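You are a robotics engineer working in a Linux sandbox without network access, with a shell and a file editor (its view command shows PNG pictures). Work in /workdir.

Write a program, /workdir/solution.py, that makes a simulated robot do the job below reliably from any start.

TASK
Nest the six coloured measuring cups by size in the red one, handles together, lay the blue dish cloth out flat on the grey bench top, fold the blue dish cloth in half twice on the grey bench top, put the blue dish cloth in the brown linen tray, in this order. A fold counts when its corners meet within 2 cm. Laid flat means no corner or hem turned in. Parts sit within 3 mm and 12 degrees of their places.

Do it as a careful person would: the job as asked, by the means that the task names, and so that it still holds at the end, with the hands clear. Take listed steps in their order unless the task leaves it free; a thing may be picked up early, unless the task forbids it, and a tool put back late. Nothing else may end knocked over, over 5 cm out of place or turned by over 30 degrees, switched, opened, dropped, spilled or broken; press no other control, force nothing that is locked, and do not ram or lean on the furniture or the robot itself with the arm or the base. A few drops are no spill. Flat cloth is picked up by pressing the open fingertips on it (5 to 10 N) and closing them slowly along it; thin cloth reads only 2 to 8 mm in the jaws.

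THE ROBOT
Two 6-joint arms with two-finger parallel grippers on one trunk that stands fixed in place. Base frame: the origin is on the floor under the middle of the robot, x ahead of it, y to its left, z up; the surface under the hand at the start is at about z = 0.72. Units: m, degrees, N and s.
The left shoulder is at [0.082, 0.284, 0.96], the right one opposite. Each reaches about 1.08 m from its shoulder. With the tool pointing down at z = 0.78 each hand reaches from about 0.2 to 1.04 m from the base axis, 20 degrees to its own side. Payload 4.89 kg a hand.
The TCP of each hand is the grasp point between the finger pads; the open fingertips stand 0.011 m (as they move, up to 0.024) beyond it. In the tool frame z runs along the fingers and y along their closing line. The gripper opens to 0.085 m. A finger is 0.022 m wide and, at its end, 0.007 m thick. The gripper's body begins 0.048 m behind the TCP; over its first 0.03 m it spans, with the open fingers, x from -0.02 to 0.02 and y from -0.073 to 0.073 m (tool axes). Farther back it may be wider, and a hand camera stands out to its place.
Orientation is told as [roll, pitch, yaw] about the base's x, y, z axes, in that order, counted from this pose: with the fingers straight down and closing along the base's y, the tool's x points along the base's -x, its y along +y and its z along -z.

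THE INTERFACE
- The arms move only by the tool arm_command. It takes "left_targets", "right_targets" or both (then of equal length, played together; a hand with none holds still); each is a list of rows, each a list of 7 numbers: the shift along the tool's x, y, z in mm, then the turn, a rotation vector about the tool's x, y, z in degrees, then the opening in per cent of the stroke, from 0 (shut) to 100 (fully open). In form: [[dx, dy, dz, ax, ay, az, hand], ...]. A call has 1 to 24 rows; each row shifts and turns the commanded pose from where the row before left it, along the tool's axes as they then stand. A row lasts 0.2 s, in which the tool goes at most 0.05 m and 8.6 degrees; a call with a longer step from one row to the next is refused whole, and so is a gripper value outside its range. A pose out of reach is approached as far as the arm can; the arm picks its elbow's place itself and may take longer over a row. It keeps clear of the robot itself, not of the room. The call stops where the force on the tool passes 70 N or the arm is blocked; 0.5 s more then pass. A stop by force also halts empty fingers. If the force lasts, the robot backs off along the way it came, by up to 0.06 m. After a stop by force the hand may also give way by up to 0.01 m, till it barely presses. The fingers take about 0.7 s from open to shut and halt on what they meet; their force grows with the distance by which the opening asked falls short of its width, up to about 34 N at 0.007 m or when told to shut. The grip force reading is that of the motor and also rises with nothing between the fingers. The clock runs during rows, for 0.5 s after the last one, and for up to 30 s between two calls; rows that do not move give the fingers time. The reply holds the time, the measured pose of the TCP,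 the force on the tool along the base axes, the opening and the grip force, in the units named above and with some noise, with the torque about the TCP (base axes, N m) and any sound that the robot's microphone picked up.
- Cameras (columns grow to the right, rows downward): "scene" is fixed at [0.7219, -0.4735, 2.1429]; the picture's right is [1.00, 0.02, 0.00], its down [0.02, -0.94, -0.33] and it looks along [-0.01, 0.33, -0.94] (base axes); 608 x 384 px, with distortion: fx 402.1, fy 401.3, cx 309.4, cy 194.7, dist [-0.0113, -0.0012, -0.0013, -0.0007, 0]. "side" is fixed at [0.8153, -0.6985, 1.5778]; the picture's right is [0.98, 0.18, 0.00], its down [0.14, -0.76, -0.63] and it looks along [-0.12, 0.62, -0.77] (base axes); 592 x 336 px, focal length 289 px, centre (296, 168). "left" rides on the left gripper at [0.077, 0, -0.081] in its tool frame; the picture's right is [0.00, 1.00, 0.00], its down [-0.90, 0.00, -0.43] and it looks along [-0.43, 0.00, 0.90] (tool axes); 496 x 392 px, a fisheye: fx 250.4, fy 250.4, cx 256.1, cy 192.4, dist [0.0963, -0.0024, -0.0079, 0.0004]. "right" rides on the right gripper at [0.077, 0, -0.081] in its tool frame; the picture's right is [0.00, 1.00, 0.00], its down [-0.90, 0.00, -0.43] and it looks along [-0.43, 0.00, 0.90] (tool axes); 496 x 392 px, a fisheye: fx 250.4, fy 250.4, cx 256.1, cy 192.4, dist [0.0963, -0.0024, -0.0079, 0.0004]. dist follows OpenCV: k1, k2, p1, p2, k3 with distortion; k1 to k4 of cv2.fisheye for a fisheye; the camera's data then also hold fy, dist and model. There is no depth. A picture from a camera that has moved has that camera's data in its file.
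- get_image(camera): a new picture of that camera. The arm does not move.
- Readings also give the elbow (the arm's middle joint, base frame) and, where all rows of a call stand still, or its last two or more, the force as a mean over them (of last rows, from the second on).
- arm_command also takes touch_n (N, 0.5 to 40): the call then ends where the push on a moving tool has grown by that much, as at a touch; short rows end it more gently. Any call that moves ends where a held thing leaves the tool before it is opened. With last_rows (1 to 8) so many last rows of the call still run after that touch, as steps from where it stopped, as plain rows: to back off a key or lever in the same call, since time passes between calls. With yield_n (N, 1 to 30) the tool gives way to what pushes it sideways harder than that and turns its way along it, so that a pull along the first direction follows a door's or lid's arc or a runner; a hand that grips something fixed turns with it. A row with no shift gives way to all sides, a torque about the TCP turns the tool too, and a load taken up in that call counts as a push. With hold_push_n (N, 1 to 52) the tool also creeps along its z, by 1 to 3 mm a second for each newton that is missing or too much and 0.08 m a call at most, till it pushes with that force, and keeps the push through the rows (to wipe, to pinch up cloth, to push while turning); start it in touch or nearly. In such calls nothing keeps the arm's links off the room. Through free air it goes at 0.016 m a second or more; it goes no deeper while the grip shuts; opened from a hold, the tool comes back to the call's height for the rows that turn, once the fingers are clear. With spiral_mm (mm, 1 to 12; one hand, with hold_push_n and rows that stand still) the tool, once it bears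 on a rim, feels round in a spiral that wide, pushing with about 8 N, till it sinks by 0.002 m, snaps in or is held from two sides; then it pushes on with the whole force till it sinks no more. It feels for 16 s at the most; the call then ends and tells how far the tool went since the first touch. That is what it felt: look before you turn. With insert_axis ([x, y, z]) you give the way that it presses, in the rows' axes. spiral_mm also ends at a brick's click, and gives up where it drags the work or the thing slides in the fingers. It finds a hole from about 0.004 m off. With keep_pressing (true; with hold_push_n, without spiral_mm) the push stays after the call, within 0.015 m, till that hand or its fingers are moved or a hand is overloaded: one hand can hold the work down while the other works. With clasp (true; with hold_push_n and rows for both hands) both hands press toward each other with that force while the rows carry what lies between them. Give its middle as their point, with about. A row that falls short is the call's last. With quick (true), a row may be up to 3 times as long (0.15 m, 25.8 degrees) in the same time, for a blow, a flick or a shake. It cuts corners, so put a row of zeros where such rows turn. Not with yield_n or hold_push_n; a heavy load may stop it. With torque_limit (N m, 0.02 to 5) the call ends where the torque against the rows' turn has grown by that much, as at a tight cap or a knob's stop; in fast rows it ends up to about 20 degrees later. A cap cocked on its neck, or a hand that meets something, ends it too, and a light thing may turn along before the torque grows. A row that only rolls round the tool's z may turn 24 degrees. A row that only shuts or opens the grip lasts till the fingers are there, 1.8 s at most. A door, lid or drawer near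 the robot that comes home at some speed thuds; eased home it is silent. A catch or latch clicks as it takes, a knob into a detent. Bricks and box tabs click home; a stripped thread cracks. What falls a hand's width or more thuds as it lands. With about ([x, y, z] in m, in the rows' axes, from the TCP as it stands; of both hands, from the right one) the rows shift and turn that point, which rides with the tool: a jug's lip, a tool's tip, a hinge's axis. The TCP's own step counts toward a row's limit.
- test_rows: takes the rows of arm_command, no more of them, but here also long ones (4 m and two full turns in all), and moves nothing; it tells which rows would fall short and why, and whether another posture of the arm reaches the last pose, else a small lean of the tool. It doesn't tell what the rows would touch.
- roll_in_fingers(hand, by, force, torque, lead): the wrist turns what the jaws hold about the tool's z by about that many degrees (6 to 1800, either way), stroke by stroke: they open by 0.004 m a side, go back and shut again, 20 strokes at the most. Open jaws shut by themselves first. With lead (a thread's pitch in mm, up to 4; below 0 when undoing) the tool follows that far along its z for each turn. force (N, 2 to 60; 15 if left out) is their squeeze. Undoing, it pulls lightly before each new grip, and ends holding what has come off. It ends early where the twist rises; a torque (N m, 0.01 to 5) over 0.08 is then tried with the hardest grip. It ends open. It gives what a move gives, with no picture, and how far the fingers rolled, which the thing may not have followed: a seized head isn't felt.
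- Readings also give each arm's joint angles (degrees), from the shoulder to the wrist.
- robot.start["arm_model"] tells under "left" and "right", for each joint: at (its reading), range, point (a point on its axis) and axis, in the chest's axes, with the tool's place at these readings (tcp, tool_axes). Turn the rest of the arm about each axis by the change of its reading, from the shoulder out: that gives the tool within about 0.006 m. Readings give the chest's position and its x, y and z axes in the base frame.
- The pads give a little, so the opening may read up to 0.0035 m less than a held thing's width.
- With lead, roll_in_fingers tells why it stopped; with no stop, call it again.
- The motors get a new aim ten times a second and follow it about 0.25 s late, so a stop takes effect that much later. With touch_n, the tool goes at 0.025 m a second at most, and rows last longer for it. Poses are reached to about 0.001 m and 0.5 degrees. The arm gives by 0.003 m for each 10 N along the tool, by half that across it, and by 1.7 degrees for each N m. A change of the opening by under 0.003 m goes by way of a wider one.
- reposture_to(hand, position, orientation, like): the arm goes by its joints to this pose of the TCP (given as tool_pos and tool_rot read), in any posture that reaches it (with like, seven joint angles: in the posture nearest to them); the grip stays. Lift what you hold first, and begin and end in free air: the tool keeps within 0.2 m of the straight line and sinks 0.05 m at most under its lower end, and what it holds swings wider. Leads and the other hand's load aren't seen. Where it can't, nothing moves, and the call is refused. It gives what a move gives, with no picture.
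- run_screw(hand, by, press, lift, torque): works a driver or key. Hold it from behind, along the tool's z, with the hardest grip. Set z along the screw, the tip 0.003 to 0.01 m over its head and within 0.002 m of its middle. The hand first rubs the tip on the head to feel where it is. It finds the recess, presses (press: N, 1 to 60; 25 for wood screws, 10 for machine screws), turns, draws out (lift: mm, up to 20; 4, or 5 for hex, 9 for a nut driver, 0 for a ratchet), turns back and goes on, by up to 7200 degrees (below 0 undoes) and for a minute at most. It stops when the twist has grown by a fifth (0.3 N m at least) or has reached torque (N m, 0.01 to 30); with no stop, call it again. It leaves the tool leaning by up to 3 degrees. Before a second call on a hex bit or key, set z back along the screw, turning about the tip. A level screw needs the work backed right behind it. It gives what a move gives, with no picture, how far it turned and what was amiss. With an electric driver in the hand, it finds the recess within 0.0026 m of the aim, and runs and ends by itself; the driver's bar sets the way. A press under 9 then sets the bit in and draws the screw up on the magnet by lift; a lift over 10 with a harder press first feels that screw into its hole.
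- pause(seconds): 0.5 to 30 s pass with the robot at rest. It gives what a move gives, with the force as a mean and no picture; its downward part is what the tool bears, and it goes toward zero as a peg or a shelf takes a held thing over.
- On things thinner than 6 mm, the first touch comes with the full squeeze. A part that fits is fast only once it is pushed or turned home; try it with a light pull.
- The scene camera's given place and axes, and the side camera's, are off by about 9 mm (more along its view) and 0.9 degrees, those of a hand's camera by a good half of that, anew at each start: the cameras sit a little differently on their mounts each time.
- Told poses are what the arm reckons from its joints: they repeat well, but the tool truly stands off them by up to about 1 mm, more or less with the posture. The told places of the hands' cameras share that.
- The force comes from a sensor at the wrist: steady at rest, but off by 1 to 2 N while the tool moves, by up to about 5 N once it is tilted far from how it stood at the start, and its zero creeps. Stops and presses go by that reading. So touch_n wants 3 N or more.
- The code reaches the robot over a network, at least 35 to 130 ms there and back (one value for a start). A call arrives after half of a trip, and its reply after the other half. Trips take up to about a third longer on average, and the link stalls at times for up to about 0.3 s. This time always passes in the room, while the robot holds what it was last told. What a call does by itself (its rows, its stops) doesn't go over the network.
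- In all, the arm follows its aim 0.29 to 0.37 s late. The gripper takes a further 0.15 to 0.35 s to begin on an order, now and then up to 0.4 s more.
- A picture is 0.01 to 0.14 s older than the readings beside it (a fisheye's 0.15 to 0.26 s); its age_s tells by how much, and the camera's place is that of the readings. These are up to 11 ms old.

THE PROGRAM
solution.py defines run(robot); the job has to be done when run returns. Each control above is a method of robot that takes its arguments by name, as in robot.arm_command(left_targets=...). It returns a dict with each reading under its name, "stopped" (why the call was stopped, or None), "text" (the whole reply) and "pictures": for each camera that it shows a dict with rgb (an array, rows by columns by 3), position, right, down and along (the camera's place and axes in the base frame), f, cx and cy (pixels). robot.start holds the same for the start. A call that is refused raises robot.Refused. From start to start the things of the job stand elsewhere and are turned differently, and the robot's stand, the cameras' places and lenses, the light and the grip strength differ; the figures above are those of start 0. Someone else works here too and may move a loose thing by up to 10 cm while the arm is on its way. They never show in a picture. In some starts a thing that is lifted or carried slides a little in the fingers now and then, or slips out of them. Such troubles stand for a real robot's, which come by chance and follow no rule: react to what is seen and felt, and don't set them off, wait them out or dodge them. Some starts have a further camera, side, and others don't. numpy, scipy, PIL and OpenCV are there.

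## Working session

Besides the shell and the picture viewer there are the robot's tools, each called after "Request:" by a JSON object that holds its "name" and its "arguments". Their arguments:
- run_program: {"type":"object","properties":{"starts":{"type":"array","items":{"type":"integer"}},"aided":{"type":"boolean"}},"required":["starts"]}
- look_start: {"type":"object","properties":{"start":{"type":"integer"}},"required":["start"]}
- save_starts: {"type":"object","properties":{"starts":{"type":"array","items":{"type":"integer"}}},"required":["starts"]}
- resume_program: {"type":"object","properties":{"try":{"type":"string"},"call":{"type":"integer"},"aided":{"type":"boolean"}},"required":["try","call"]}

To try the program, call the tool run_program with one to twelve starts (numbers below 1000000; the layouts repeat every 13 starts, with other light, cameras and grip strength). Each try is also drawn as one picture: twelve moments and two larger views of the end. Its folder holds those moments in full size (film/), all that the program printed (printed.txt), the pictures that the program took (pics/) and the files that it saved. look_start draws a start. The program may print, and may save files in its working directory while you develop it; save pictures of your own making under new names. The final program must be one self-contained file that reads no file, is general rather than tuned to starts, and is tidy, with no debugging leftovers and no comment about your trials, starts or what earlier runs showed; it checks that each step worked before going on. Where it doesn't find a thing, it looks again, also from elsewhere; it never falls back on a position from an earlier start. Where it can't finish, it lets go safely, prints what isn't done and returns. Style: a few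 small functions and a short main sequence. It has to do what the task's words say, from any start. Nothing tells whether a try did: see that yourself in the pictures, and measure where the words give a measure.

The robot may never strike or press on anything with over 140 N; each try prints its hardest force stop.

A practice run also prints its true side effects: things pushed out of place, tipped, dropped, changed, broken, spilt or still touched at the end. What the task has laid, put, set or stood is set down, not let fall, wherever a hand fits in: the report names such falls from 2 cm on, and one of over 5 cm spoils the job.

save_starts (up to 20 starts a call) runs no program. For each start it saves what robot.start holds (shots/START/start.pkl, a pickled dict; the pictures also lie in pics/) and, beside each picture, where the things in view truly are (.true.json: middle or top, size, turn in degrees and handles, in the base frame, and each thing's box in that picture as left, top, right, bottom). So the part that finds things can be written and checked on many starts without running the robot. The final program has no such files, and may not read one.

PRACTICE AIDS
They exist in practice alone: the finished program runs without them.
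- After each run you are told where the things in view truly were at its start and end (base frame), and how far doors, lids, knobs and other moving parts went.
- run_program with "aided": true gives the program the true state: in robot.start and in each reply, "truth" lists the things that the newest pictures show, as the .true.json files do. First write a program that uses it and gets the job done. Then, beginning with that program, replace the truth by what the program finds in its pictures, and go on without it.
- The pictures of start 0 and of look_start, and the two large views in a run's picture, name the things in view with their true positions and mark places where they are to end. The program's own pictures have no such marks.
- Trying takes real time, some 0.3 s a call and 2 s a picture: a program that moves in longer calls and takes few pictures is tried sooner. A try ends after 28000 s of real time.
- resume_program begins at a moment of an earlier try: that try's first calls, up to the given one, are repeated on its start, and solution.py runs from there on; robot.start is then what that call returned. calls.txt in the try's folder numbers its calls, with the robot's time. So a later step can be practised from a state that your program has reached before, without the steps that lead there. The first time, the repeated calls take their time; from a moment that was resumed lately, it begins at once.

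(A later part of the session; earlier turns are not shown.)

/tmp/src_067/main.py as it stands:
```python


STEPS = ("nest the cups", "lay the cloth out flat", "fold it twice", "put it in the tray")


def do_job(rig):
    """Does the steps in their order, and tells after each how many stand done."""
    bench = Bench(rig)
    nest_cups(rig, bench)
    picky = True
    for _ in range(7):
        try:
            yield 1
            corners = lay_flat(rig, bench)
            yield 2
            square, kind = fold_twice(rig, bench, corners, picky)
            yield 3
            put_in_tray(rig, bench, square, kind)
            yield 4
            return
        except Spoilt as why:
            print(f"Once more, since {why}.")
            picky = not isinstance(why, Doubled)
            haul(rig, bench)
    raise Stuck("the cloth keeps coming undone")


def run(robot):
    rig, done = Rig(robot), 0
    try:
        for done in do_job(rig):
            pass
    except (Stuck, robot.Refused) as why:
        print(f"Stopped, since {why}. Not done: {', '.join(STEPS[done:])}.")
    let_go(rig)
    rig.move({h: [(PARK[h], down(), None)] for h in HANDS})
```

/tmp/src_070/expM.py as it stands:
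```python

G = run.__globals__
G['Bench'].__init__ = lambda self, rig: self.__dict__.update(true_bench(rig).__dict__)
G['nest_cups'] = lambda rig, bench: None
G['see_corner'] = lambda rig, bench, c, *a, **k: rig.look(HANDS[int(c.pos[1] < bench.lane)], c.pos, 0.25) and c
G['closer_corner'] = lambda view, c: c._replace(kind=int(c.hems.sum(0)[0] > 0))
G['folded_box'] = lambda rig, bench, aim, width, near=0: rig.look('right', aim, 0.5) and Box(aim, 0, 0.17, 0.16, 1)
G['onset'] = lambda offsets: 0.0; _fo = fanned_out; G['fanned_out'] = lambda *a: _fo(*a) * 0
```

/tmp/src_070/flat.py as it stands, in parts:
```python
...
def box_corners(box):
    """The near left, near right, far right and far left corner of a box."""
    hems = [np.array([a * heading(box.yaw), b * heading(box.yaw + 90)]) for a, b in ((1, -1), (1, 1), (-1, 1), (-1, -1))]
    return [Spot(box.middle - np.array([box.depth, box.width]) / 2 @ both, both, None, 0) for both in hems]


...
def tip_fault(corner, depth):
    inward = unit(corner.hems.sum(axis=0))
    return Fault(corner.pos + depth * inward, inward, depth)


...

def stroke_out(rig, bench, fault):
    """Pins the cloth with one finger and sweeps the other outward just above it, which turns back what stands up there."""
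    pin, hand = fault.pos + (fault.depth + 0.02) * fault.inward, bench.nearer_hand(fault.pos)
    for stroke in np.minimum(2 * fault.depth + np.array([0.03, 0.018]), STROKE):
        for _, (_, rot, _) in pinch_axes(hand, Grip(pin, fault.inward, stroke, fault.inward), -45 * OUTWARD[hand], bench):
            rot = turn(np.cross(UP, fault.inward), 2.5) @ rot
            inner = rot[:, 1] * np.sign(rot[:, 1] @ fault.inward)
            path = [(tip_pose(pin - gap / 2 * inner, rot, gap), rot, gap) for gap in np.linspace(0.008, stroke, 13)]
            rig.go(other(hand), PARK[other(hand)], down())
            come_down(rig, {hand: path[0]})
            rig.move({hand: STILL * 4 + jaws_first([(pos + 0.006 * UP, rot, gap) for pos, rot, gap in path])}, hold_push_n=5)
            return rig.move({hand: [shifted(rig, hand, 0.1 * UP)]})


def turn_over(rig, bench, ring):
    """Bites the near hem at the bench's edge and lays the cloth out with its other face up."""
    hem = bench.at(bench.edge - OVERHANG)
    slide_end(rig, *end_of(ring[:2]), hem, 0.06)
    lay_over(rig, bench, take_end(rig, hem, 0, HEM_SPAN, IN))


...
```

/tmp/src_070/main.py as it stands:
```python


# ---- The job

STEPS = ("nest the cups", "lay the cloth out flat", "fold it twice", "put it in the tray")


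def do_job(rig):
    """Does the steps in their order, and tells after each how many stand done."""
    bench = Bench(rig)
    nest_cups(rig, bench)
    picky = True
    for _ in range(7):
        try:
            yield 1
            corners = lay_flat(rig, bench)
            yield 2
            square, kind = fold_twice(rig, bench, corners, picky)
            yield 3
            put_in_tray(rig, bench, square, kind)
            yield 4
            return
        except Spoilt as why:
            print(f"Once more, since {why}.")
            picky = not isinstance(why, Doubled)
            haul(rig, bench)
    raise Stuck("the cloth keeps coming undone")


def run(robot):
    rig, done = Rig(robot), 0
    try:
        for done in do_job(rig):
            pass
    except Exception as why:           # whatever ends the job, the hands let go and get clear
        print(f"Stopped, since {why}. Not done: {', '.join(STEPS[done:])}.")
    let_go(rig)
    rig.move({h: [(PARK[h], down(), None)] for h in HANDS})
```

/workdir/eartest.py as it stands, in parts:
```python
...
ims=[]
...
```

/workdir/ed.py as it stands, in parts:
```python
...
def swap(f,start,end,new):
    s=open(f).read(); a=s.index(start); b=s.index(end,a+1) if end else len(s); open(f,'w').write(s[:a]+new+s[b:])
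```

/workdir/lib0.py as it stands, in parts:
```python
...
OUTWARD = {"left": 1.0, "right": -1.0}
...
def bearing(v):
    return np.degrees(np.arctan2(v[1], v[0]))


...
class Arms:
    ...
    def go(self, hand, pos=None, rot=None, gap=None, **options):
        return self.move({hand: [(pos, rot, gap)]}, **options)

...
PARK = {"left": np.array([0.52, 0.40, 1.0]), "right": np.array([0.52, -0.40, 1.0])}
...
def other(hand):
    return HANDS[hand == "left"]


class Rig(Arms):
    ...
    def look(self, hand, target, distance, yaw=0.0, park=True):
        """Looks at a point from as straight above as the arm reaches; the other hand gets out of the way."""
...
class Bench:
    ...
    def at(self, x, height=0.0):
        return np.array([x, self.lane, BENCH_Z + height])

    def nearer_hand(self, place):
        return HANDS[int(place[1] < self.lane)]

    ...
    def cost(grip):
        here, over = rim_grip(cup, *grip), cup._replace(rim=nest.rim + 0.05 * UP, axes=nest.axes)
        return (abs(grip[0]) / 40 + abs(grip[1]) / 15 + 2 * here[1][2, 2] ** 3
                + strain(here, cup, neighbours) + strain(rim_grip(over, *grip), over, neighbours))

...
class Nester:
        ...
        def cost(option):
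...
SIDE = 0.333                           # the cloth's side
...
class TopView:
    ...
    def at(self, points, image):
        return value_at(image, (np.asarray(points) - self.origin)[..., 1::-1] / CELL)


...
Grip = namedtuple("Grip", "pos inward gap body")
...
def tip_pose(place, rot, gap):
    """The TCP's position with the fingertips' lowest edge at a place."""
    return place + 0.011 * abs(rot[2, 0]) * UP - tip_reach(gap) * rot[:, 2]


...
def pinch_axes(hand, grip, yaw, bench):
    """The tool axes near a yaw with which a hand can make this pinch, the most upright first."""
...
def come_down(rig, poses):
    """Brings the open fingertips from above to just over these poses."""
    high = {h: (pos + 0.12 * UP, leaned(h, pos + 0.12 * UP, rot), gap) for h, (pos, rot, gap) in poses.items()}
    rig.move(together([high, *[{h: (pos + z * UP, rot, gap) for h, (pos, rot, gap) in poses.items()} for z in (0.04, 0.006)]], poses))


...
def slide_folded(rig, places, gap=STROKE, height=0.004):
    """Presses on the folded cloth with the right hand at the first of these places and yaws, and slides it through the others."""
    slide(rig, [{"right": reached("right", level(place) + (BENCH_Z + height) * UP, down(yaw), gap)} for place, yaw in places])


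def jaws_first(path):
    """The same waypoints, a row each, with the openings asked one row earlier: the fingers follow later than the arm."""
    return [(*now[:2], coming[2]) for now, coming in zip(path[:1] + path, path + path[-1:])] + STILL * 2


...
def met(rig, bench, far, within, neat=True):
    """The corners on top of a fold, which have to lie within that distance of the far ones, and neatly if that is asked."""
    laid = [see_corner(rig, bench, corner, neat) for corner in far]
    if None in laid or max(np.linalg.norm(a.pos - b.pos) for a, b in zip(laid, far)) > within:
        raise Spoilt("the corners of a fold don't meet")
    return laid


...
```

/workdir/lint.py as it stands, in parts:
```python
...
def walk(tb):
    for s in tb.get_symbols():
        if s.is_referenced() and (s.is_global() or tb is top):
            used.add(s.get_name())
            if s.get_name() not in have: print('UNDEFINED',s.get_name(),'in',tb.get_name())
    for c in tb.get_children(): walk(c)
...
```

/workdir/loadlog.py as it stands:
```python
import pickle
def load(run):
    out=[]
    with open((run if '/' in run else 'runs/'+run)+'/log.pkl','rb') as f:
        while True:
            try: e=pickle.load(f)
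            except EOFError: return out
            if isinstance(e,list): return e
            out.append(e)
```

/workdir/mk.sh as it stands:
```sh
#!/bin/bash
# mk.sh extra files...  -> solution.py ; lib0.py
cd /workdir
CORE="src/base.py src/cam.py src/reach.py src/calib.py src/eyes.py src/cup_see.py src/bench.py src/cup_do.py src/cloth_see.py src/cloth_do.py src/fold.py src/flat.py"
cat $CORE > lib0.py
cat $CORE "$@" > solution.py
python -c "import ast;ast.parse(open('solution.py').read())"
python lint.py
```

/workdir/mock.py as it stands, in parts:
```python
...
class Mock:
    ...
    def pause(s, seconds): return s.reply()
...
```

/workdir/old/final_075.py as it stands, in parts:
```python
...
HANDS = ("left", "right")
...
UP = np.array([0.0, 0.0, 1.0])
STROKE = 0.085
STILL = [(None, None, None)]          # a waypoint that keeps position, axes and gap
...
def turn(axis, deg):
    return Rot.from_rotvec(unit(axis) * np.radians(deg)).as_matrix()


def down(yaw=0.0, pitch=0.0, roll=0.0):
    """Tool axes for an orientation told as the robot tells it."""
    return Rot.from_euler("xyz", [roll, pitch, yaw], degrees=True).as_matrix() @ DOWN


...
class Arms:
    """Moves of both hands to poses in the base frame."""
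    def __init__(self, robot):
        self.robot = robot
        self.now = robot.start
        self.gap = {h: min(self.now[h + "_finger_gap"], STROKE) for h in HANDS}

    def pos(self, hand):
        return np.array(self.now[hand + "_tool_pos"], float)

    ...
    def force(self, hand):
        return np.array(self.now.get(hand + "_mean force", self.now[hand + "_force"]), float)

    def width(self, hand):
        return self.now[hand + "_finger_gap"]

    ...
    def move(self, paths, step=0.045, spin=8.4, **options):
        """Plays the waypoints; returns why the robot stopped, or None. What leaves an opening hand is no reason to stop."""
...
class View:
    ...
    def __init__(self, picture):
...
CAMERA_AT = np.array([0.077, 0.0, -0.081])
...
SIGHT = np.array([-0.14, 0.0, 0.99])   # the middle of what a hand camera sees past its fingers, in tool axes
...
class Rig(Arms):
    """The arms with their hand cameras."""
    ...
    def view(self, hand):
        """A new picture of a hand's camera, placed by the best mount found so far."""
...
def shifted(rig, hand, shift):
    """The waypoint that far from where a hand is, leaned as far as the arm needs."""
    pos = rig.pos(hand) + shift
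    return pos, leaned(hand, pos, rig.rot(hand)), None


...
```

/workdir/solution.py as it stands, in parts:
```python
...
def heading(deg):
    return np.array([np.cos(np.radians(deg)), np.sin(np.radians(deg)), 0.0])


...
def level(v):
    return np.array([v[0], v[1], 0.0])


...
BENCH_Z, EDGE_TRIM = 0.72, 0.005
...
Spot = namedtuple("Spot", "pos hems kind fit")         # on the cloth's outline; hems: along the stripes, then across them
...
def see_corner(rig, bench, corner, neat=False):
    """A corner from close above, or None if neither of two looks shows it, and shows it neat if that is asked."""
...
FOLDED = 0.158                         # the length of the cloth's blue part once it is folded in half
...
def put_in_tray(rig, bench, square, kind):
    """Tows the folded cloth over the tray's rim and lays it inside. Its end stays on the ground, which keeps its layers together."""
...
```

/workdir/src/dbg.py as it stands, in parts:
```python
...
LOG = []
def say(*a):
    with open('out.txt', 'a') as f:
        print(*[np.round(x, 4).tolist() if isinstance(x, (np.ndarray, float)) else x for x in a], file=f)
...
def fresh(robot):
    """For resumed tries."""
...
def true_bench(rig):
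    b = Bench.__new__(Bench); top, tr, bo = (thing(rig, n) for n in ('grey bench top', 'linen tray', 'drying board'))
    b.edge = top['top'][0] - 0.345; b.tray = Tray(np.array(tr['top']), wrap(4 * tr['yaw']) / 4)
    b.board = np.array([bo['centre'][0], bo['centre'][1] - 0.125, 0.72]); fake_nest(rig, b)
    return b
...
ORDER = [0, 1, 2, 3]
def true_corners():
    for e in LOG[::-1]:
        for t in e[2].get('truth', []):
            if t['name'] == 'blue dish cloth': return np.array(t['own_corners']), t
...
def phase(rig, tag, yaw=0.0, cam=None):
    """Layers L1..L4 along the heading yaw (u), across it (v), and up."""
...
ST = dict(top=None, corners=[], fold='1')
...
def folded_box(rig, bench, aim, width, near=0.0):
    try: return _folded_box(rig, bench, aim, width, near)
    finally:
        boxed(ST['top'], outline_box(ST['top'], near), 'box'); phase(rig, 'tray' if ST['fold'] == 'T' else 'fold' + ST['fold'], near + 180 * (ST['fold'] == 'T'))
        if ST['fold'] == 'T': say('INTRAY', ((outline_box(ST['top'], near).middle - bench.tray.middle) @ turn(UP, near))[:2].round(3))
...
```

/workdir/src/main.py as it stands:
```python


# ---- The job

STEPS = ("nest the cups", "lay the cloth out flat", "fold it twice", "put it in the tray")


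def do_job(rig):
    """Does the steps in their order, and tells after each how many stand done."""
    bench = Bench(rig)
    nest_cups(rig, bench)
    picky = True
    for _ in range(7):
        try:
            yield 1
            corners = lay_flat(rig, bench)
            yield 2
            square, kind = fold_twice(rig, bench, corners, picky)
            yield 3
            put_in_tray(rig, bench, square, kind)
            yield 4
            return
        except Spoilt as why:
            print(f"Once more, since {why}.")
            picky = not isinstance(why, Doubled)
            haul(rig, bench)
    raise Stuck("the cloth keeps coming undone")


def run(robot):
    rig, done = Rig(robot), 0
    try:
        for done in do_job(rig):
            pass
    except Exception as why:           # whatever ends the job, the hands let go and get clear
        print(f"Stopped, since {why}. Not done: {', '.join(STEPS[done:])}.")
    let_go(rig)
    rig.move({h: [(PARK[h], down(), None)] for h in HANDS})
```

View /workdir/view/a.png

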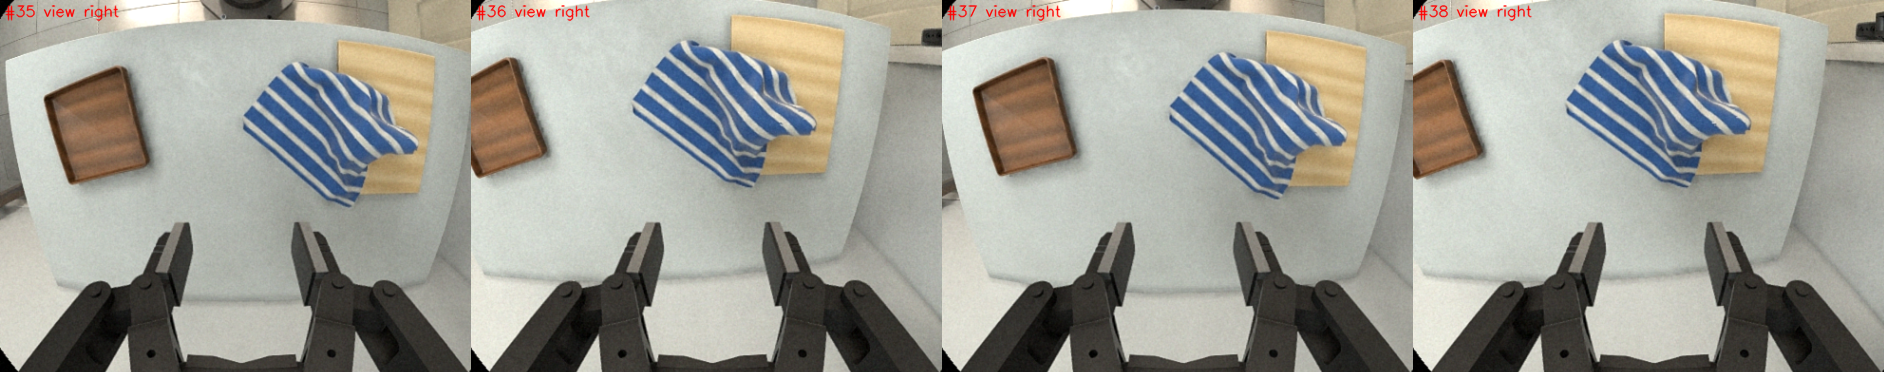

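```bash
cd /workdir && cat > src/expV.py <<'EOF'

def bare(robot):
    robot.start = {**robot.start, **robot.pause(seconds=0.5)}
    rig = Rig.__new__(Rig); Arms.__init__(rig, robot); rig.mount = {h: (np.zeros(6), 0) for h in HANDS}
    return rig
def state(rig, tag, cams=('right',)):
    for cam in cams: rig.view(cam)
    oc, c = true_corners()
    say('ST #%d' % (len(LOG) - 1), tag, 'top', c['top_z'], oc.round(3).tolist(), rig.pos('left').round(3), rig.width('left'), rig.force('left'))
def watch(rig, target, d=0.22):
    rot = turn([1, 0, 0], 55) @ down(-90)
    rig.move({'right': [(target - rot @ (d * SIGHT + CAMERA_AT), rot, STROKE)] + STILL * 2})
def run(robot):
    rig = bare(robot); say(rig.now['left_tool_rot'], rig.pos('left'))
    rig.view('left')
    watch(rig, rig.pos('left') + 0.02 * UP); state(rig, 'pressed')
    for dz in (0.02, 0.03, 0.05):
        rig.move({'left': [shifted(rig, 'left', dz * UP)] + STILL * 2}); state(rig, 'up', ('left', 'right'))
    for gap in (0.06, 0.045, 0.03, 0.085):
        rig.move({'left': [(None, None, gap)] + STILL * 4}); state(rig, 'gap')
    rig.move({'left': [shifted(rig, 'left', 0.1 * UP)] + STILL * 2}); state(rig, 'high')
EOF
./mk.sh src/main.py src/dbg.py src/expV.py
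```

```text
CLASH with dbg {'folded_box'}
```

Request:
{"name": "resume_program", "arguments": {"try": "075_start328", "call": 387, "aided": true}}

```text
start 328: the program ran to its end; ended at 992 s after 23 calls; force stops 0; side effects: none; picture: runs/076_start328/film.png
truly, at the start (base frame, m): orange nesting cup middle [0.777, 0.392, 0.76], turned -90.0 degrees; yellow nesting cup middle [0.557, 0.446, 0.76], turned 18.0 degrees; green nesting cup middle [0.87, 0.181, 0.748], turned -15.0 degrees; blue nesting cup middle [0.673, 0.386, 0.76], turned -90.0 degrees; purple nesting cup middle [0.605, 0.278, 0.76], turned 2.0 degrees; blue dish cloth middle [0.627, -0.032, 0.74], its own corners [[0.583, -0.053, 0.721], [0.633, -0.136, 0.721], [0.658, -0.094, 0.722], [0.652, 0.131, 0.723]], 24% lying open; grey bench top top [0.839, 0.01, 0.72], turned -90.0 degrees; linen tray top [0.717, -0.298, 0.725], turned -85.0 degrees; red nesting cup middle [0.725, 0.295, 0.76], turned 90.0 degrees; brown linen tray middle [0.717, -0.298, 0.735], turned -85.0 degrees; drying board middle [0.694, 0.345, 0.726], turned -90.0 degrees
truly, at the end (base frame, m): orange nesting cup middle [0.726, 0.298, 0.764], turned 90.0 degrees; yellow nesting cup middle [0.725, 0.299, 0.768], turned 92.0 degrees; green nesting cup middle [0.725, 0.301, 0.772], turned 91.0 degrees; blue nesting cup middle [0.725, 0.302, 0.776], turned 91.0 degrees; purple nesting cup middle [0.726, 0.305, 0.78], turned 91.0 degrees; blue dish cloth middle [0.732, 0.061, 0.725], its own corners [[0.817, 0.215, 0.722], [0.798, -0.104, 0.731], [0.822, -0.082, 0.721], [0.8, 0.215, 0.723]], 48% lying open; grey bench top top [0.839, 0.01, 0.72], turned -90.0 degrees; linen tray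 top [0.717, -0.298, 0.725], turned -85.0 degrees; red nesting cup middle [0.725, 0.295, 0.76], turned 90.0 degrees; drying board middle [0.694, 0.345, 0.726], turned -90.0 degrees; brown linen tray middle [0.717, -0.298, 0.735], turned -85.0 degrees
truly, parts that move: door lever turns from 0 (shut) to 40 (open) degrees: -0 at the start, -0 to -0 on the way, -0 at the end
```

```bash
cd /workdir; cat runs/076_*/out.txt
```

```text
[2.7, 15.7, -47.8] [0.7709, 0.1731, 0.739]
ST #1 pressed top 0.73 [[0.811, 0.209, 0.721], [0.796, -0.114, 0.727], [0.799, -0.116, 0.729], [0.813, 0.219, 0.729]] [0.771, 0.173, 0.739] 0.0704 [-0.19, -0.29, 5.18]
ST #3 up top 0.742 [[0.812, 0.211, 0.722], [0.797, -0.113, 0.727], [0.8, -0.114, 0.729], [0.813, 0.216, 0.73]] [0.77, 0.173, 0.757] 0.0692 [0.19, 0.22, -0.45]
ST #5 up top 0.772 [[0.815, 0.212, 0.722], [0.798, -0.111, 0.727], [0.803, -0.11, 0.727], [0.813, 0.216, 0.761]] [0.771, 0.173, 0.787] 0.0692 [-0.3, 0.27, -0.27]
ST #7 up top 0.822 [[0.817, 0.215, 0.722], [0.798, -0.104, 0.731], [0.822, -0.082, 0.721], [0.813, 0.216, 0.812]] [0.77, 0.173, 0.837] 0.0692 [-0.13, 0.08, -0.23]
ST #8 gap top 0.758 [[0.817, 0.215, 0.722], [0.798, -0.104, 0.731], [0.822, -0.082, 0.721], [0.8, 0.215, 0.723]] [0.77, 0.173, 0.836] 0.0604 [-0.04, 0.05, -0.32]
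ST #9 gap top 0.758 [[0.817, 0.215, 0.722], [0.798, -0.104, 0.731], [0.822, -0.082, 0.721], [0.8, 0.215, 0.723]] [0.77, 0.173, 0.836] 0.0452 [-0.07, 0.11, -0.29]
ST #10 gap top 0.758 [[0.817, 0.215, 0.722], [0.798, -0.104, 0.731], [0.822, -0.082, 0.721], [0.8, 0.215, 0.723]] [0.77, 0.173, 0.836] 0.0304 [-0.07, 0.15, -0.27]
ST #11 gap top 0.758 [[0.817, 0.215, 0.722], [0.798, -0.104, 0.731], [0.822, -0.082, 0.721], [0.8, 0.215, 0.723]] [0.77, 0.173, 0.836] 0.0852 [0.13, 0.23, -0.25]
ST #12 high top 0.758 [[0.817, 0.215, 0.722], [0.798, -0.104, 0.731], [0.822, -0.082, 0.721], [0.8, 0.215, 0.723]] [0.77, 0.173, 0.937] 0.0852 [-0.16, 0.32, 0.1]
```

```bash
cd /workdir && python - <<'EOF'
from loadlog import load
import cv2,numpy as np
L=load('runs/076_start328'); ims=[]
for i,box in ((0,(250,150,496,330)),(4,(250,150,496,330)),(6,(250,150,496,330)),(1,(130,30,376,210)),(5,(130,30,376,210)),(7,(130,0,376,180))):
    im=L[i][2]['pictures'][L[i][1]]['rgb'][box[1]:box[3],box[0]:box[2],::-1].astype(np.float32)
    im=np.clip(255*(im/255)**0.7,0,255).astype(np.uint8); ims.append(cv2.resize(im,None,fx=2.5,fy=2.5,interpolation=cv2.INTER_CUBIC))
cv2.imwrite('view/a.png',np.vstack([np.hstack(ims[:3]),np.hstack(ims[3:])]))
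EOF
```

```text
(no output)
```

View /workdir/view/a.png

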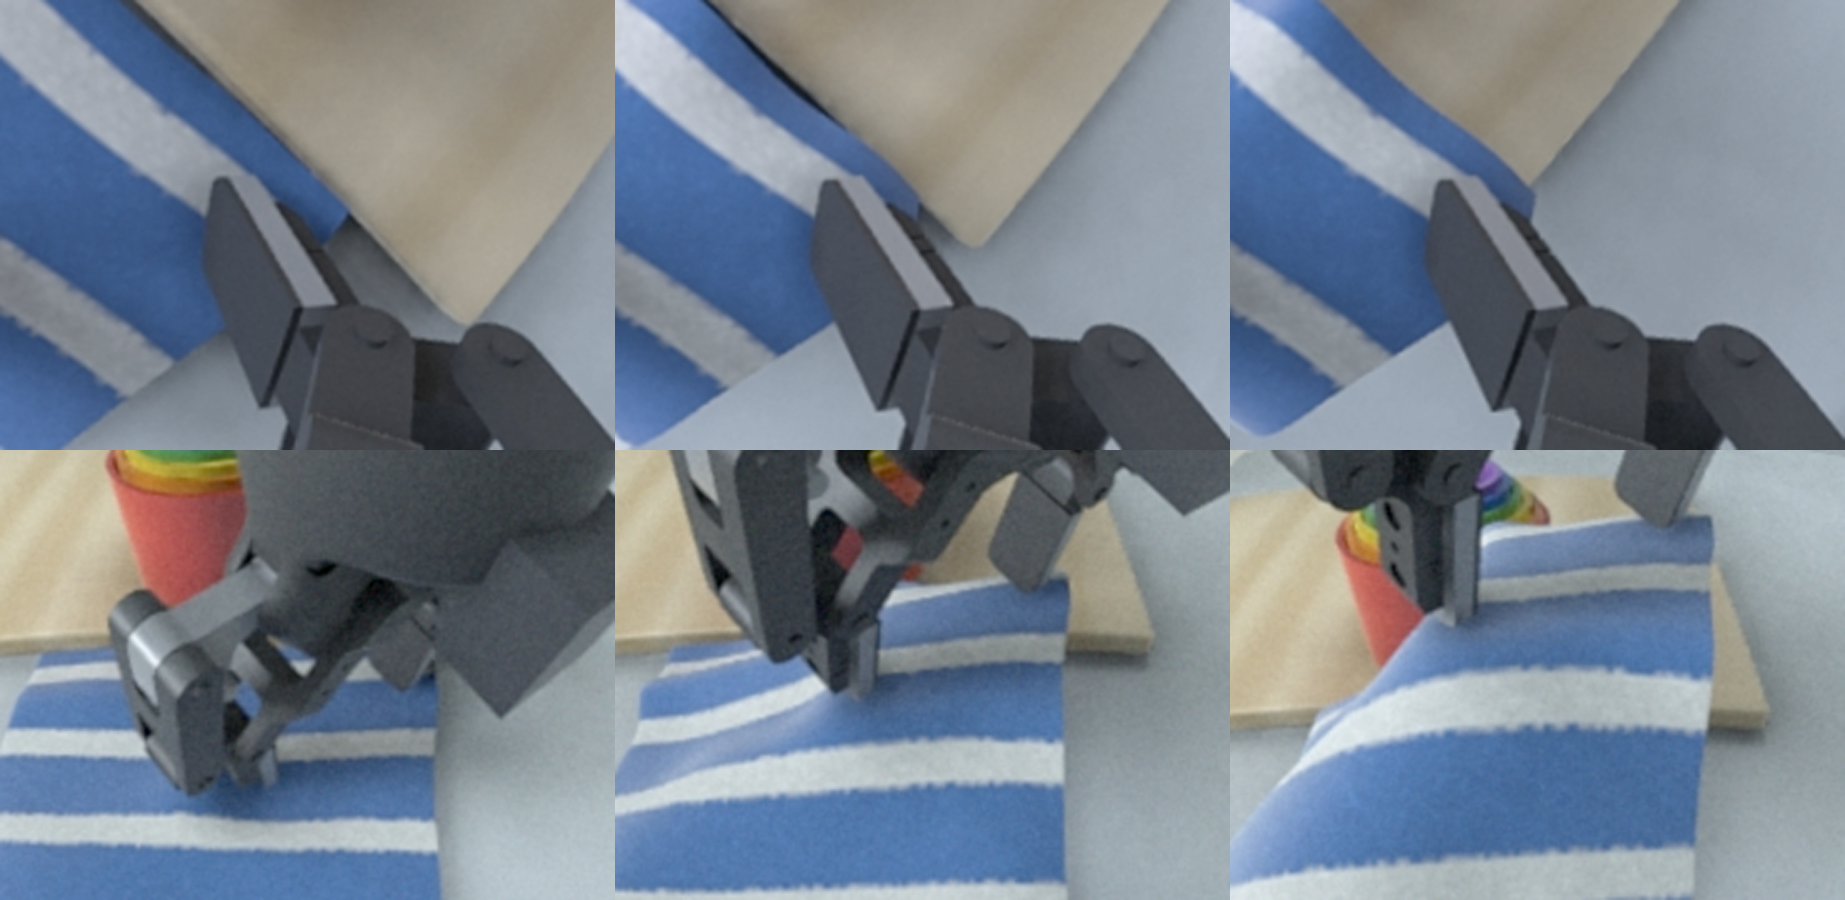

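```bash
cd /workdir && cat > /tmp/e.py <<'EOF'
from ed import *
swap('src/flat.py','def stroke_out(rig, bench, fault):','def turn_over(','''def strokes(hand, bench, fault):
    """The ways to stroke over a fault, each with its cost. A hand that leans drags the cloth along, so it had better swerve."""
    for shorter, swerve in itertools.product((0, 1), (0, 15, -15, 30, -30)):
        inward, length = turn(UP, swerve) @ fault.inward, min(2 * fault.depth + 0.03 - 0.012 * shorter, STROKE)
        grip = Grip(fault.pos + (fault.depth + 0.02) * inward, inward, length, inward)
        for lean, (_, rot, _) in pinch_axes(hand, grip, -45 * OUTWARD[hand], bench):
            yield lean + 7 * shorter + abs(swerve) / 5, grip, turn(np.cross(UP, inward), 2.5) @ rot


def stroke_out(rig, bench, fault):
    """Pins the cloth with one finger and sweeps the other outward just above it, which turns back what stands up there."""
    hand = bench.nearer_hand(fault.pos)
    if ways := list(strokes(hand, bench, fault)):
        _, grip, rot = min(ways, key=lambda way: way[0])
        inner = rot[:, 1] * np.sign(rot[:, 1] @ grip.inward)
        path = [(tip_pose(grip.pos - gap / 2 * inner, rot, gap), rot, gap) for gap in np.linspace(0.008, grip.gap, 13)]
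        rig.go(other(hand), PARK[other(hand)], down())
        come_down(rig, {hand: path[0]})
        rig.move({hand: STILL * 4 + jaws_first([(pos + 0.006 * UP, rot, gap) for pos, rot, gap in path])}, hold_push_n=5)
        # Cloth that is stretched between the fingertips would rise with them, unless they ease.
        eased = [shifted(rig, hand, 0.015 * UP), *STILL, (None, None, grip.gap - 0.012), *STILL * 4]
        rig.move({hand: eased + [shifted(rig, hand, 0.1 * UP)]})


''')
swap('src/expV.py','def run(robot):',None,'''def run(robot):
    rig = bare(robot); hand = 'left'
    watch(rig, rig.pos('left') + 0.02 * UP); state(rig, 'pressed')
    eased = [shifted(rig, hand, 0.015 * UP), *STILL, (None, None, 0.07 - 0.012), *STILL * 4]
    rig.move({hand: eased + [shifted(rig, hand, 0.1 * UP)]}); state(rig, 'eased')
    robot.start = {**robot.start, **rig.now}
    rig.move({'right': [(PARK['right'], down(), STROKE)]})
    rig.move({'left': [(PARK['left'], down(), STROKE)] + STILL * 3}); rig.mount = {h: (np.zeros(6), 9) for h in HANDS}
    rig.view('left'); rig.view('right'); rig.look('right', np.array([0.7, 0.03, 0.72]), 0.5)
    bench = true_bench(rig)
    box = folded_box(rig, bench, bench.at(bench.edge + 0.2), SIDE)
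    slide_folded(rig, [(box.middle, box.yaw), (bench.at(box.middle[0] - 0.015), 0)])
    for _ in range(2):
        corners = met(rig, bench, box_corners(folded_box(rig, bench, bench.at(bench.edge + 0.2), SIDE))[:1:-1], 0.025)
        state(rig, 'before', ())
        for corner in corners:
            f = tip_fault(corner, 0.02); say(min((round(w[0], 1), round(bearing(w[1].inward))) for w in strokes(bench.nearer_hand(f.pos), bench, f)))
            stroke_out(rig, bench, f)
    folded_box(rig, bench, bench.at(bench.edge + 0.2), SIDE); state(rig, 'after', ())
''')
EOF
PYTHONPATH=. python /tmp/e.py; ./mk.sh src/main.py src/dbg.py src/expM.py; timeout 300 python mock.py 4 flat 2>&1 | tail -3; ./mk.sh src/main.py src/dbg.py src/expV.py
```

```text
CLASH with dbg {'folded_box'}
calls 90 time 272
CLASH with dbg {'folded_box'}
```

Request:
{"name": "resume_program", "arguments": {"try": "075_start328", "call": 387, "aided": true}}

```text
start 328: the program ran to its end; ended at 1081 s after 46 calls; force stops 0; side effects: none; picture: runs/077_start328/film.png
truly, at the start (base frame, m): orange nesting cup middle [0.777, 0.392, 0.76], turned -90.0 degrees; yellow nesting cup middle [0.557, 0.446, 0.76], turned 18.0 degrees; green nesting cup middle [0.87, 0.181, 0.748], turned -15.0 degrees; blue nesting cup middle [0.673, 0.386, 0.76], turned -90.0 degrees; purple nesting cup middle [0.605, 0.278, 0.76], turned 2.0 degrees; blue dish cloth middle [0.627, -0.032, 0.74], its own corners [[0.583, -0.053, 0.721], [0.633, -0.136, 0.721], [0.658, -0.094, 0.722], [0.652, 0.131, 0.723]], 24% lying open; grey bench top top [0.839, 0.01, 0.72], turned -90.0 degrees; linen tray top [0.717, -0.298, 0.725], turned -85.0 degrees; red nesting cup middle [0.725,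 0.295, 0.76], turned 90.0 degrees; brown linen tray middle [0.717, -0.298, 0.735], turned -85.0 degrees; drying board middle [0.694, 0.345, 0.726], turned -90.0 degrees
truly, at the end (base frame, m): orange nesting cup middle [0.726, 0.298, 0.764], turned 90.0 degrees; yellow nesting cup middle [0.725, 0.299, 0.768], turned 92.0 degrees; green nesting cup middle [0.725, 0.301, 0.772], turned 91.0 degrees; blue nesting cup middle [0.725, 0.302, 0.776], turned 91.0 degrees; purple nesting cup middle [0.726, 0.305, 0.78], turned 91.0 degrees; blue dish cloth middle [0.711, 0.018, 0.722], its own corners [[0.794, 0.176, 0.723], [0.79, -0.146, 0.726], [0.793, -0.147, 0.728], [0.793, 0.182, 0.724]], 51% lying open; grey bench top top [0.839, 0.01, 0.72], turned -90.0 degrees; linen tray top [0.717, -0.298, 0.725], turned -85.0 degrees; drying board middle [0.694, 0.345, 0.726], turned -90.0 degrees; red nesting cup middle [0.725, 0.295, 0.76], turned 90.0 degrees
```

```bash
cd /workdir; grep -v "^SEE\|^BOX\|^PH" runs/077_*/out.txt | cut -c1-200
```

```text
ST #0 pressed top 0.73 [[0.811, 0.209, 0.721], [0.796, -0.114, 0.727], [0.799, -0.116, 0.729], [0.813, 0.219, 0.729]] [0.771, 0.173, 0.739] 0.0704 [-0.17, -0.17, 5.13]
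ST #1 eased top 0.73 [[0.812, 0.21, 0.723], [0.796, -0.114, 0.727], [0.799, -0.115, 0.729], [0.811, 0.215, 0.726]] [0.771, 0.173, 0.837] 0.0584 [0.2, 0.6, -0.9]
CN #7 corner [0.791 0.186] yaw 1.4 fit 0.99 err [[-2, 6], [-2, 1]]
CN #8 corner [ 0.794 -0.143] yaw 1.4 fit 0.99 err [[4, -1], [1, -1]]
ST #8 before top 0.73 [[0.793, 0.18, 0.723], [0.79, -0.142, 0.727], [0.793, -0.142, 0.729], [0.793, 0.185, 0.726]] [0.52, 0.399, 1.002] 0.0852 [-1.22, 0.25, -0.13]
(6.0, -104)
stroke [0.777, 0.172] -134 0.02 1008.7
stroked 1024.2
(0.0, 136)
stroke [0.779, -0.129] 136 0.02 1024.2
stroked 1039.4
CN #10 corner [0.792 0.184] yaw -0.4 fit 0.99 err [[-2, 6], [-2, 0]]
CN #11 corner [ 0.792 -0.145] yaw 0.1 fit 0.99 err [[2, -1], [-1, -1]]
ST #11 before top 0.729 [[0.794, 0.178, 0.723], [0.79, -0.144, 0.726], [0.793, -0.144, 0.728], [0.794, 0.184, 0.724]] [0.52, 0.399, 1.0] 0.058 [-1.39, 0.19, 0.05]
(6.0, -105)
stroke [0.778, 0.17] -135 0.02 1049.2
stroked 1063.7
(0.0, 135)
stroke [0.778, -0.131] 135 0.02 1063.7
stroked 1077.6
ST #12 after top 0.729 [[0.794, 0.176, 0.723], [0.79, -0.146, 0.726], [0.793, -0.147, 0.728], [0.793, 0.182, 0.724]] [0.519, 0.401, 1.0] 0.0576 [-0.38, -0.25, 0.0]
```

```bash
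cd /workdir && cp -r src /tmp/src_077 && ./mk.sh src/main.py && cp solution.py old/final_077.py; grep get_image runs/075_start325/calls.txt | tail -6; swap() { :; }; cat > src/expW.py <<'EOF'

def run(robot):
    robot.start = {**robot.start, **robot.pause(seconds=0.5)}
    rig = fresh(robot); rig.look('right', np.array([0.75, -0.08, 0.72]), 0.55); bench = true_bench(rig); ST['fold'] = '2'
    oc = true_corners()[0]; ORDER[:] = list(np.argsort(oc[:, 2])); phase(rig, 'let2')
    far = Spot(level(oc.mean(0)) + BENCH_Z * UP, np.array([heading(180), heading(90)]), 0, 1)
    corner = see_corner(rig, bench, far)
    stroke_out(rig, bench, tip_fault(corner, 0.02))
    see_corner(rig, bench, far); phase(rig, 'strok2')
    square = folded_box(rig, bench, bench.at(bench.edge + 0.2), FOLDED)
    put_in_tray(rig, bench, square, corner.kind)
EOF
./mk.sh src/main.py src/dbg.py src/expW.py
```

```text
CLASH with dbg {'folded_box'}
315 730.3 s get_image
319 744.8 s get_image
321 747.6 s get_image
323 750.1 s get_image
340 804.7 s get_image
342 807.6 s get_image
CLASH with dbg {'folded_box'}
```

Request:
{"name": "resume_program", "arguments": {"try": "075_start325", "call": 319, "aided": true}}

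```text
start 325: the program ran to its end; ended at 836 s after 42 calls; force stops 0; side effects: none; picture: runs/078_start325/film.png
truly, at the start (base frame, m): orange nesting cup middle [0.797, 0.457, 0.748], turned 177.0 degrees; yellow nesting cup middle [0.599, 0.431, 0.758], turned -48.0 degrees; green nesting cup middle [0.904, 0.325, 0.76], turned 19.0 degrees; blue nesting cup middle [0.723, 0.336, 0.76], turned -90.0 degrees; purple nesting cup middle [0.671, 0.255, 0.76], turned 90.0 degrees; blue dish cloth middle [0.705, -0.099, 0.743], its own corners [[0.649, -0.088, 0.721], [0.642, -0.199, 0.721], [0.696, -0.16, 0.721], [0.766, 0.028, 0.721]], 22% lying open; grey bench top top [0.889, -0.04, 0.72], turned -90.0 degrees; linen tray top [0.818, -0.374, 0.725], turned -75.0 degrees; drying board middle [0.744, 0.295, 0.726], turned -90.0 degrees; red nesting cup middle [0.775, 0.245, 0.76], turned 90.0 degrees
truly, at the end (base frame, m): orange nesting cup middle [0.775, 0.246, 0.764], turned 90.0 degrees; yellow nesting cup middle [0.776, 0.248, 0.768], turned 90.0 degrees; green nesting cup middle [0.776, 0.251, 0.772], turned 90.0 degrees; blue nesting cup middle [0.776, 0.253, 0.776], turned 89.0 degrees; purple nesting cup middle [0.775, 0.255, 0.78], turned 88.0 degrees; blue dish cloth middle [0.822, -0.358, 0.729], its own corners [[0.876, -0.258, 0.731], [0.882, -0.26, 0.728], [0.884, -0.263, 0.726], [0.873, -0.268, 0.748]], 27% lying open; grey bench top top [0.889, -0.04, 0.72], turned -90.0 degrees; linen tray top [0.819, -0.374, 0.725], turned -75.0 degrees; brown linen tray middle [0.819, -0.374, 0.735], turned -75.0 degrees; drying board middle [0.744, 0.295, 0.726], turned -90.0 degrees; door lever middle [0.439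, 0.772, 1.021], turned to -0.0 degrees (shut 0.0, open 40.0); red nesting cup middle [0.775, 0.245, 0.76], turned 90.0 degrees
truly, parts that move: door lever turns from 0 (shut) to 40 (open) degrees: -0 at the start, -0 to -0 on the way, -0 at the end
```

```bash
cd /workdir; grep -v "^SEE\|^BOX" runs/078_*/out.txt | cut -c1-200
```

```text
PH #2 let2     -1   -3   1 |    0   -3   3 |    4    2   5 |   -2    4  20 | 20 [85.1, 85.1] 0.74 754.4
CN #3 corner [ 0.858 -0.112] yaw 5.1 fit 0.96 err [[0, -4], [4, 1], [5, 1], [6, -6]]
stroke [0.843, -0.099] 140 0.02 757.6
stroked 769.5
CN #4 corner [ 0.862 -0.114] yaw 7.6 fit 0.93 err [[-1, -2], [4, 3], [5, 3], [5, -3]]
PH #4 strok2   -2   -3   1 |   -1   -3   3 |    4    2   5 |   -2    3  21 | 21 [85.1, 58.0] 0.741 771.9
PH #5 fold2    -2   -3   1 |   -1   -3   3 |    4    2   5 |   -2    3  21 | 21 [85.1, 58.0] 0.741 774.6
SIDE [0.677, -0.048] box -13 true [0.008, 0.008]
PH #7 slid     -2   -2   1 |   -1   -3   3 |    4    2   5 |   -2    3  20 | 20 [85.1, 65.2] 0.74 795.3
DROOP [[11.0, 12.0], [11.0, 11.0]]
TAB T True [85.1, 5.1] 806.2
PH #8 taken    -1   -2   1 |    0   -3   3 |    4    2   5 |   -2    4  21 | 21 [85.1, 5.1] 0.758 806.2
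PH #9 laidT    -2   -4   6 |    1   -4   8 |    5    1  10 |   -3    7  28 | 24 [85.1, 4.4] 0.755 825.1
PH #10 tray     -2   -5   6 |    1   -4   8 |    5    2  11 |   -4    7  28 | 25 [85.1, 40.1] 0.748 833.1
INTRAY [-0.015, 0.007]
STACKED #11 0.002
```

```bash
cd /workdir; ./mk.sh src/main.py; cat lint.py; python -m pyflakes solution.py 2>&1 | head; grep -n "#" solution.py | cut -c1-150; cmp solution.py old/final_077.py && echo same; python - <<'EOF'
import ast
t=ast.parse(open('/workdir/solution.py').read())
L=sorted(((n.end_lineno-n.lineno+1,n.name) for n in ast.walk(t) if isinstance(n,ast.FunctionDef)),reverse=True)
print(len(L),L[:6])
src=open('/workdir/solution.py').read()
import re
print([n for _,n in L if len(re.findall(r'\b'+n+r'\b',src))<2])
EOF
```

```text
CLASH with dbg {'folded_box'}
"""duplicate top-level names in CORE+main; undefined globals in solution.py"""
import ast,collections,builtins,symtable,sys
t=ast.parse(open('lib0.py').read()+open('src/main.py').read()); names=[]
for n in t.body:
    if isinstance(n,(ast.FunctionDef,ast.ClassDef)): names.append(n.name)
    if isinstance(n,ast.Assign): names+=[x.id for g in n.targets for x in ast.walk(g) if isinstance(x,ast.Name)]
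d=[k for k,v in collections.Counter(names).items() if v>1]
if d: print('DUPLICATES',d)
src=open('solution.py').read(); top=symtable.symtable(src,'s','exec'); have={s.get_name() for s in top.get_symbols() if s.is_assigned() or s.is_imported() or s.is_namespace()}|set(dir(builtins)); used=set()
def walk(tb):
    for s in tb.get_symbols():
        if s.is_referenced() and (s.is_global() or tb is top):
            used.add(s.get_name())
            if s.get_name() not in have: print('UNDEFINED',s.get_name(),'in',tb.get_name())
    for c in tb.get_children(): walk(c)
walk(top)
u=[n for n in names if n not in used and n!='run']
if u: print('unused',u)
dbg={n.name for n in ast.parse(open('src/dbg.py').read()).body if isinstance(n,ast.FunctionDef)}&set(names)
if dbg: print('CLASH with dbg',dbg)
python3.13: No module named pyflakes
18:DOWN = np.diag([-1.0, 1.0, -1.0])      # tool axes with the fingers straight down
21:STILL = [(None, None, None)]          # a waypoint that keeps position, axes and gap
161:# ---- Pictures
214:# ---- What the arms reach
217:FULL_STRETCH = 0.805                   # shoulder to first wrist joint, elbow still a little bent
218:FULL_ROLL = 173.5                      # of the last joint, either way
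219:HAND_BALLS = np.array([[0, 0.03, -0.01, 0.016], [0, -0.03, -0.01, 0.016], [0, 0.042, -0.055, 0.026],   # centre, radius
275:# ---- The hand cameras
279:PAD_EDGES = [((11, 44.6, 8.9), (11, 48.6, 8.9), (0, 0, -1), 4),       # ends (mm, tool frame), inward, points
343:SIGHT = np.array([-0.14, 0.0, 0.99])   # the middle of what a hand camera sees past its fingers, in tool axes
383:# ---- Seeing the cups
385:Kind = namedtuple("Kind", "radius hue spread vivid pale")   # least saturation: as a rule, and under glare
390:HANDLE = np.array([0.098, 0.009, 0.003])               # reach from the cup's axis, half width, thickness
391:Cup = namedtuple("Cup", "name rim axes nested fit", defaults=(False, 0))   # axes: x along the handle, z out of the mouth
583:# ---- The bench, the tray and the board
688:# ---- Nesting the cups
690:GRIP_DEPTH = 0.013                     # how far the fingertips reach down a cup's side
691:ABOVE_CUPS = 0.11                      # what is this high over the bench passes over all cups
692:DRIFT = 0.002                          # the play between nested cups may add up to this much
775:        self.held, self.tried = None, []       # a cup in the tool's frame; tool axes that didn't get hold of a fallen cup
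1026:# ---- Seeing the cloth
1028:SIDE = 0.333                           # the cloth's side
1029:PERIOD = 0.0393                        # of its stripes; the one along a hem is white, the opposite one blue
1030:CELL = 0.002                           # grain of the top views
1032:Spot = namedtuple("Spot", "pos hems kind fit")         # on the cloth's outline; hems: along the stripes, then across them
1225:# ---- Opening the cloth
1227:# A pinch: where the fingers meet, the way from the outer to the inner finger, the gap to start from and, for a
1228:# pinch that closes along a hem, the way that the cloth lies. A hold is two pinches with the cloth's length between.
1231:ALONG, OUT, IN = 0, 1, -1              # two hands close along their line, or across it with the cameras out or in
1232:CORNER_GAP, CORNER_INSET = 0.042, 0.012        # of a pinch at a corner: the opening, and how far inside the hems it starts
1233:HEM_GAP, HEM_INSET = 0.044, 0.029              # of a pinch across a hem
1481:# ---- Folding the cloth and putting it in the tray
1484:BITE_LEAN, LEAN = 30, 40               # of the hands when they bite a hem, and when they lay it down
1485:CREASE_OVER = 0.031                    # how far the folded cloth's crease is slid over the edge; any farther, and it would droop
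1486:OVERHANG, TAB = 0.026, 0.025           # how far a hem is slid over the bench's edge, and how deep the jaws take it
1487:HEM_SPAN, STRIP_SPAN = 0.265, 0.108    # between the hands on an end of the open cloth, and of the cloth folded once
1488:FOLDED = 0.158                         # the length of the cloth's blue part once it is folded in half
1489:ONE_LAYER = 0.00225                    # the most that the jaws read on a single layer
1490:PRESS_GAP = 0.018                      # fingers that press stay apart: shut ones would catch the cloth between their pads
1491:TOW_HEIGHT, TRAIL = 0.085, 0.09        # of the hand that tows the folded cloth, and how far behind it the cloth's end drags
1652:    # A tip that the jaws have bent up hardly shows from above, and the second fold would turn it in.
1660:    # The outer layer has the longer way round the second crease, which only squeezes flat in the jaws if it has enough length.
1733:# ---- Laying the cloth flat
1735:FLAP = 0.024                           # what is turned in by more than this is out of a stroke's reach
1736:Fault = namedtuple("Fault", "pos inward depth")       # where the cloth's outline may be a fold, and how much is missing there
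1806:        # Cloth that is stretched between the fingertips would rise with them, unless they ease.
1874:        # A hem that has just been let go of may lie rolled over, and its fold then looks like the hem itself.
1883:# ---- The job
1915:    except Exception as why:           # whatever ends the job, the hands let go and get clear
same
197 [(33, 'stand_up'), (26, 'touch_up'), (26, 'find_mount'), (24, 'rows'), (24, 'refine_cup'), (24, 'cup_outline')]
[]
```

```bash
cd /workdir && cmp solution.py old/final_077.py && wc -l solution.py && python -m py_compile solution.py && echo ok
```

```text
1918 solution.py
ok
```

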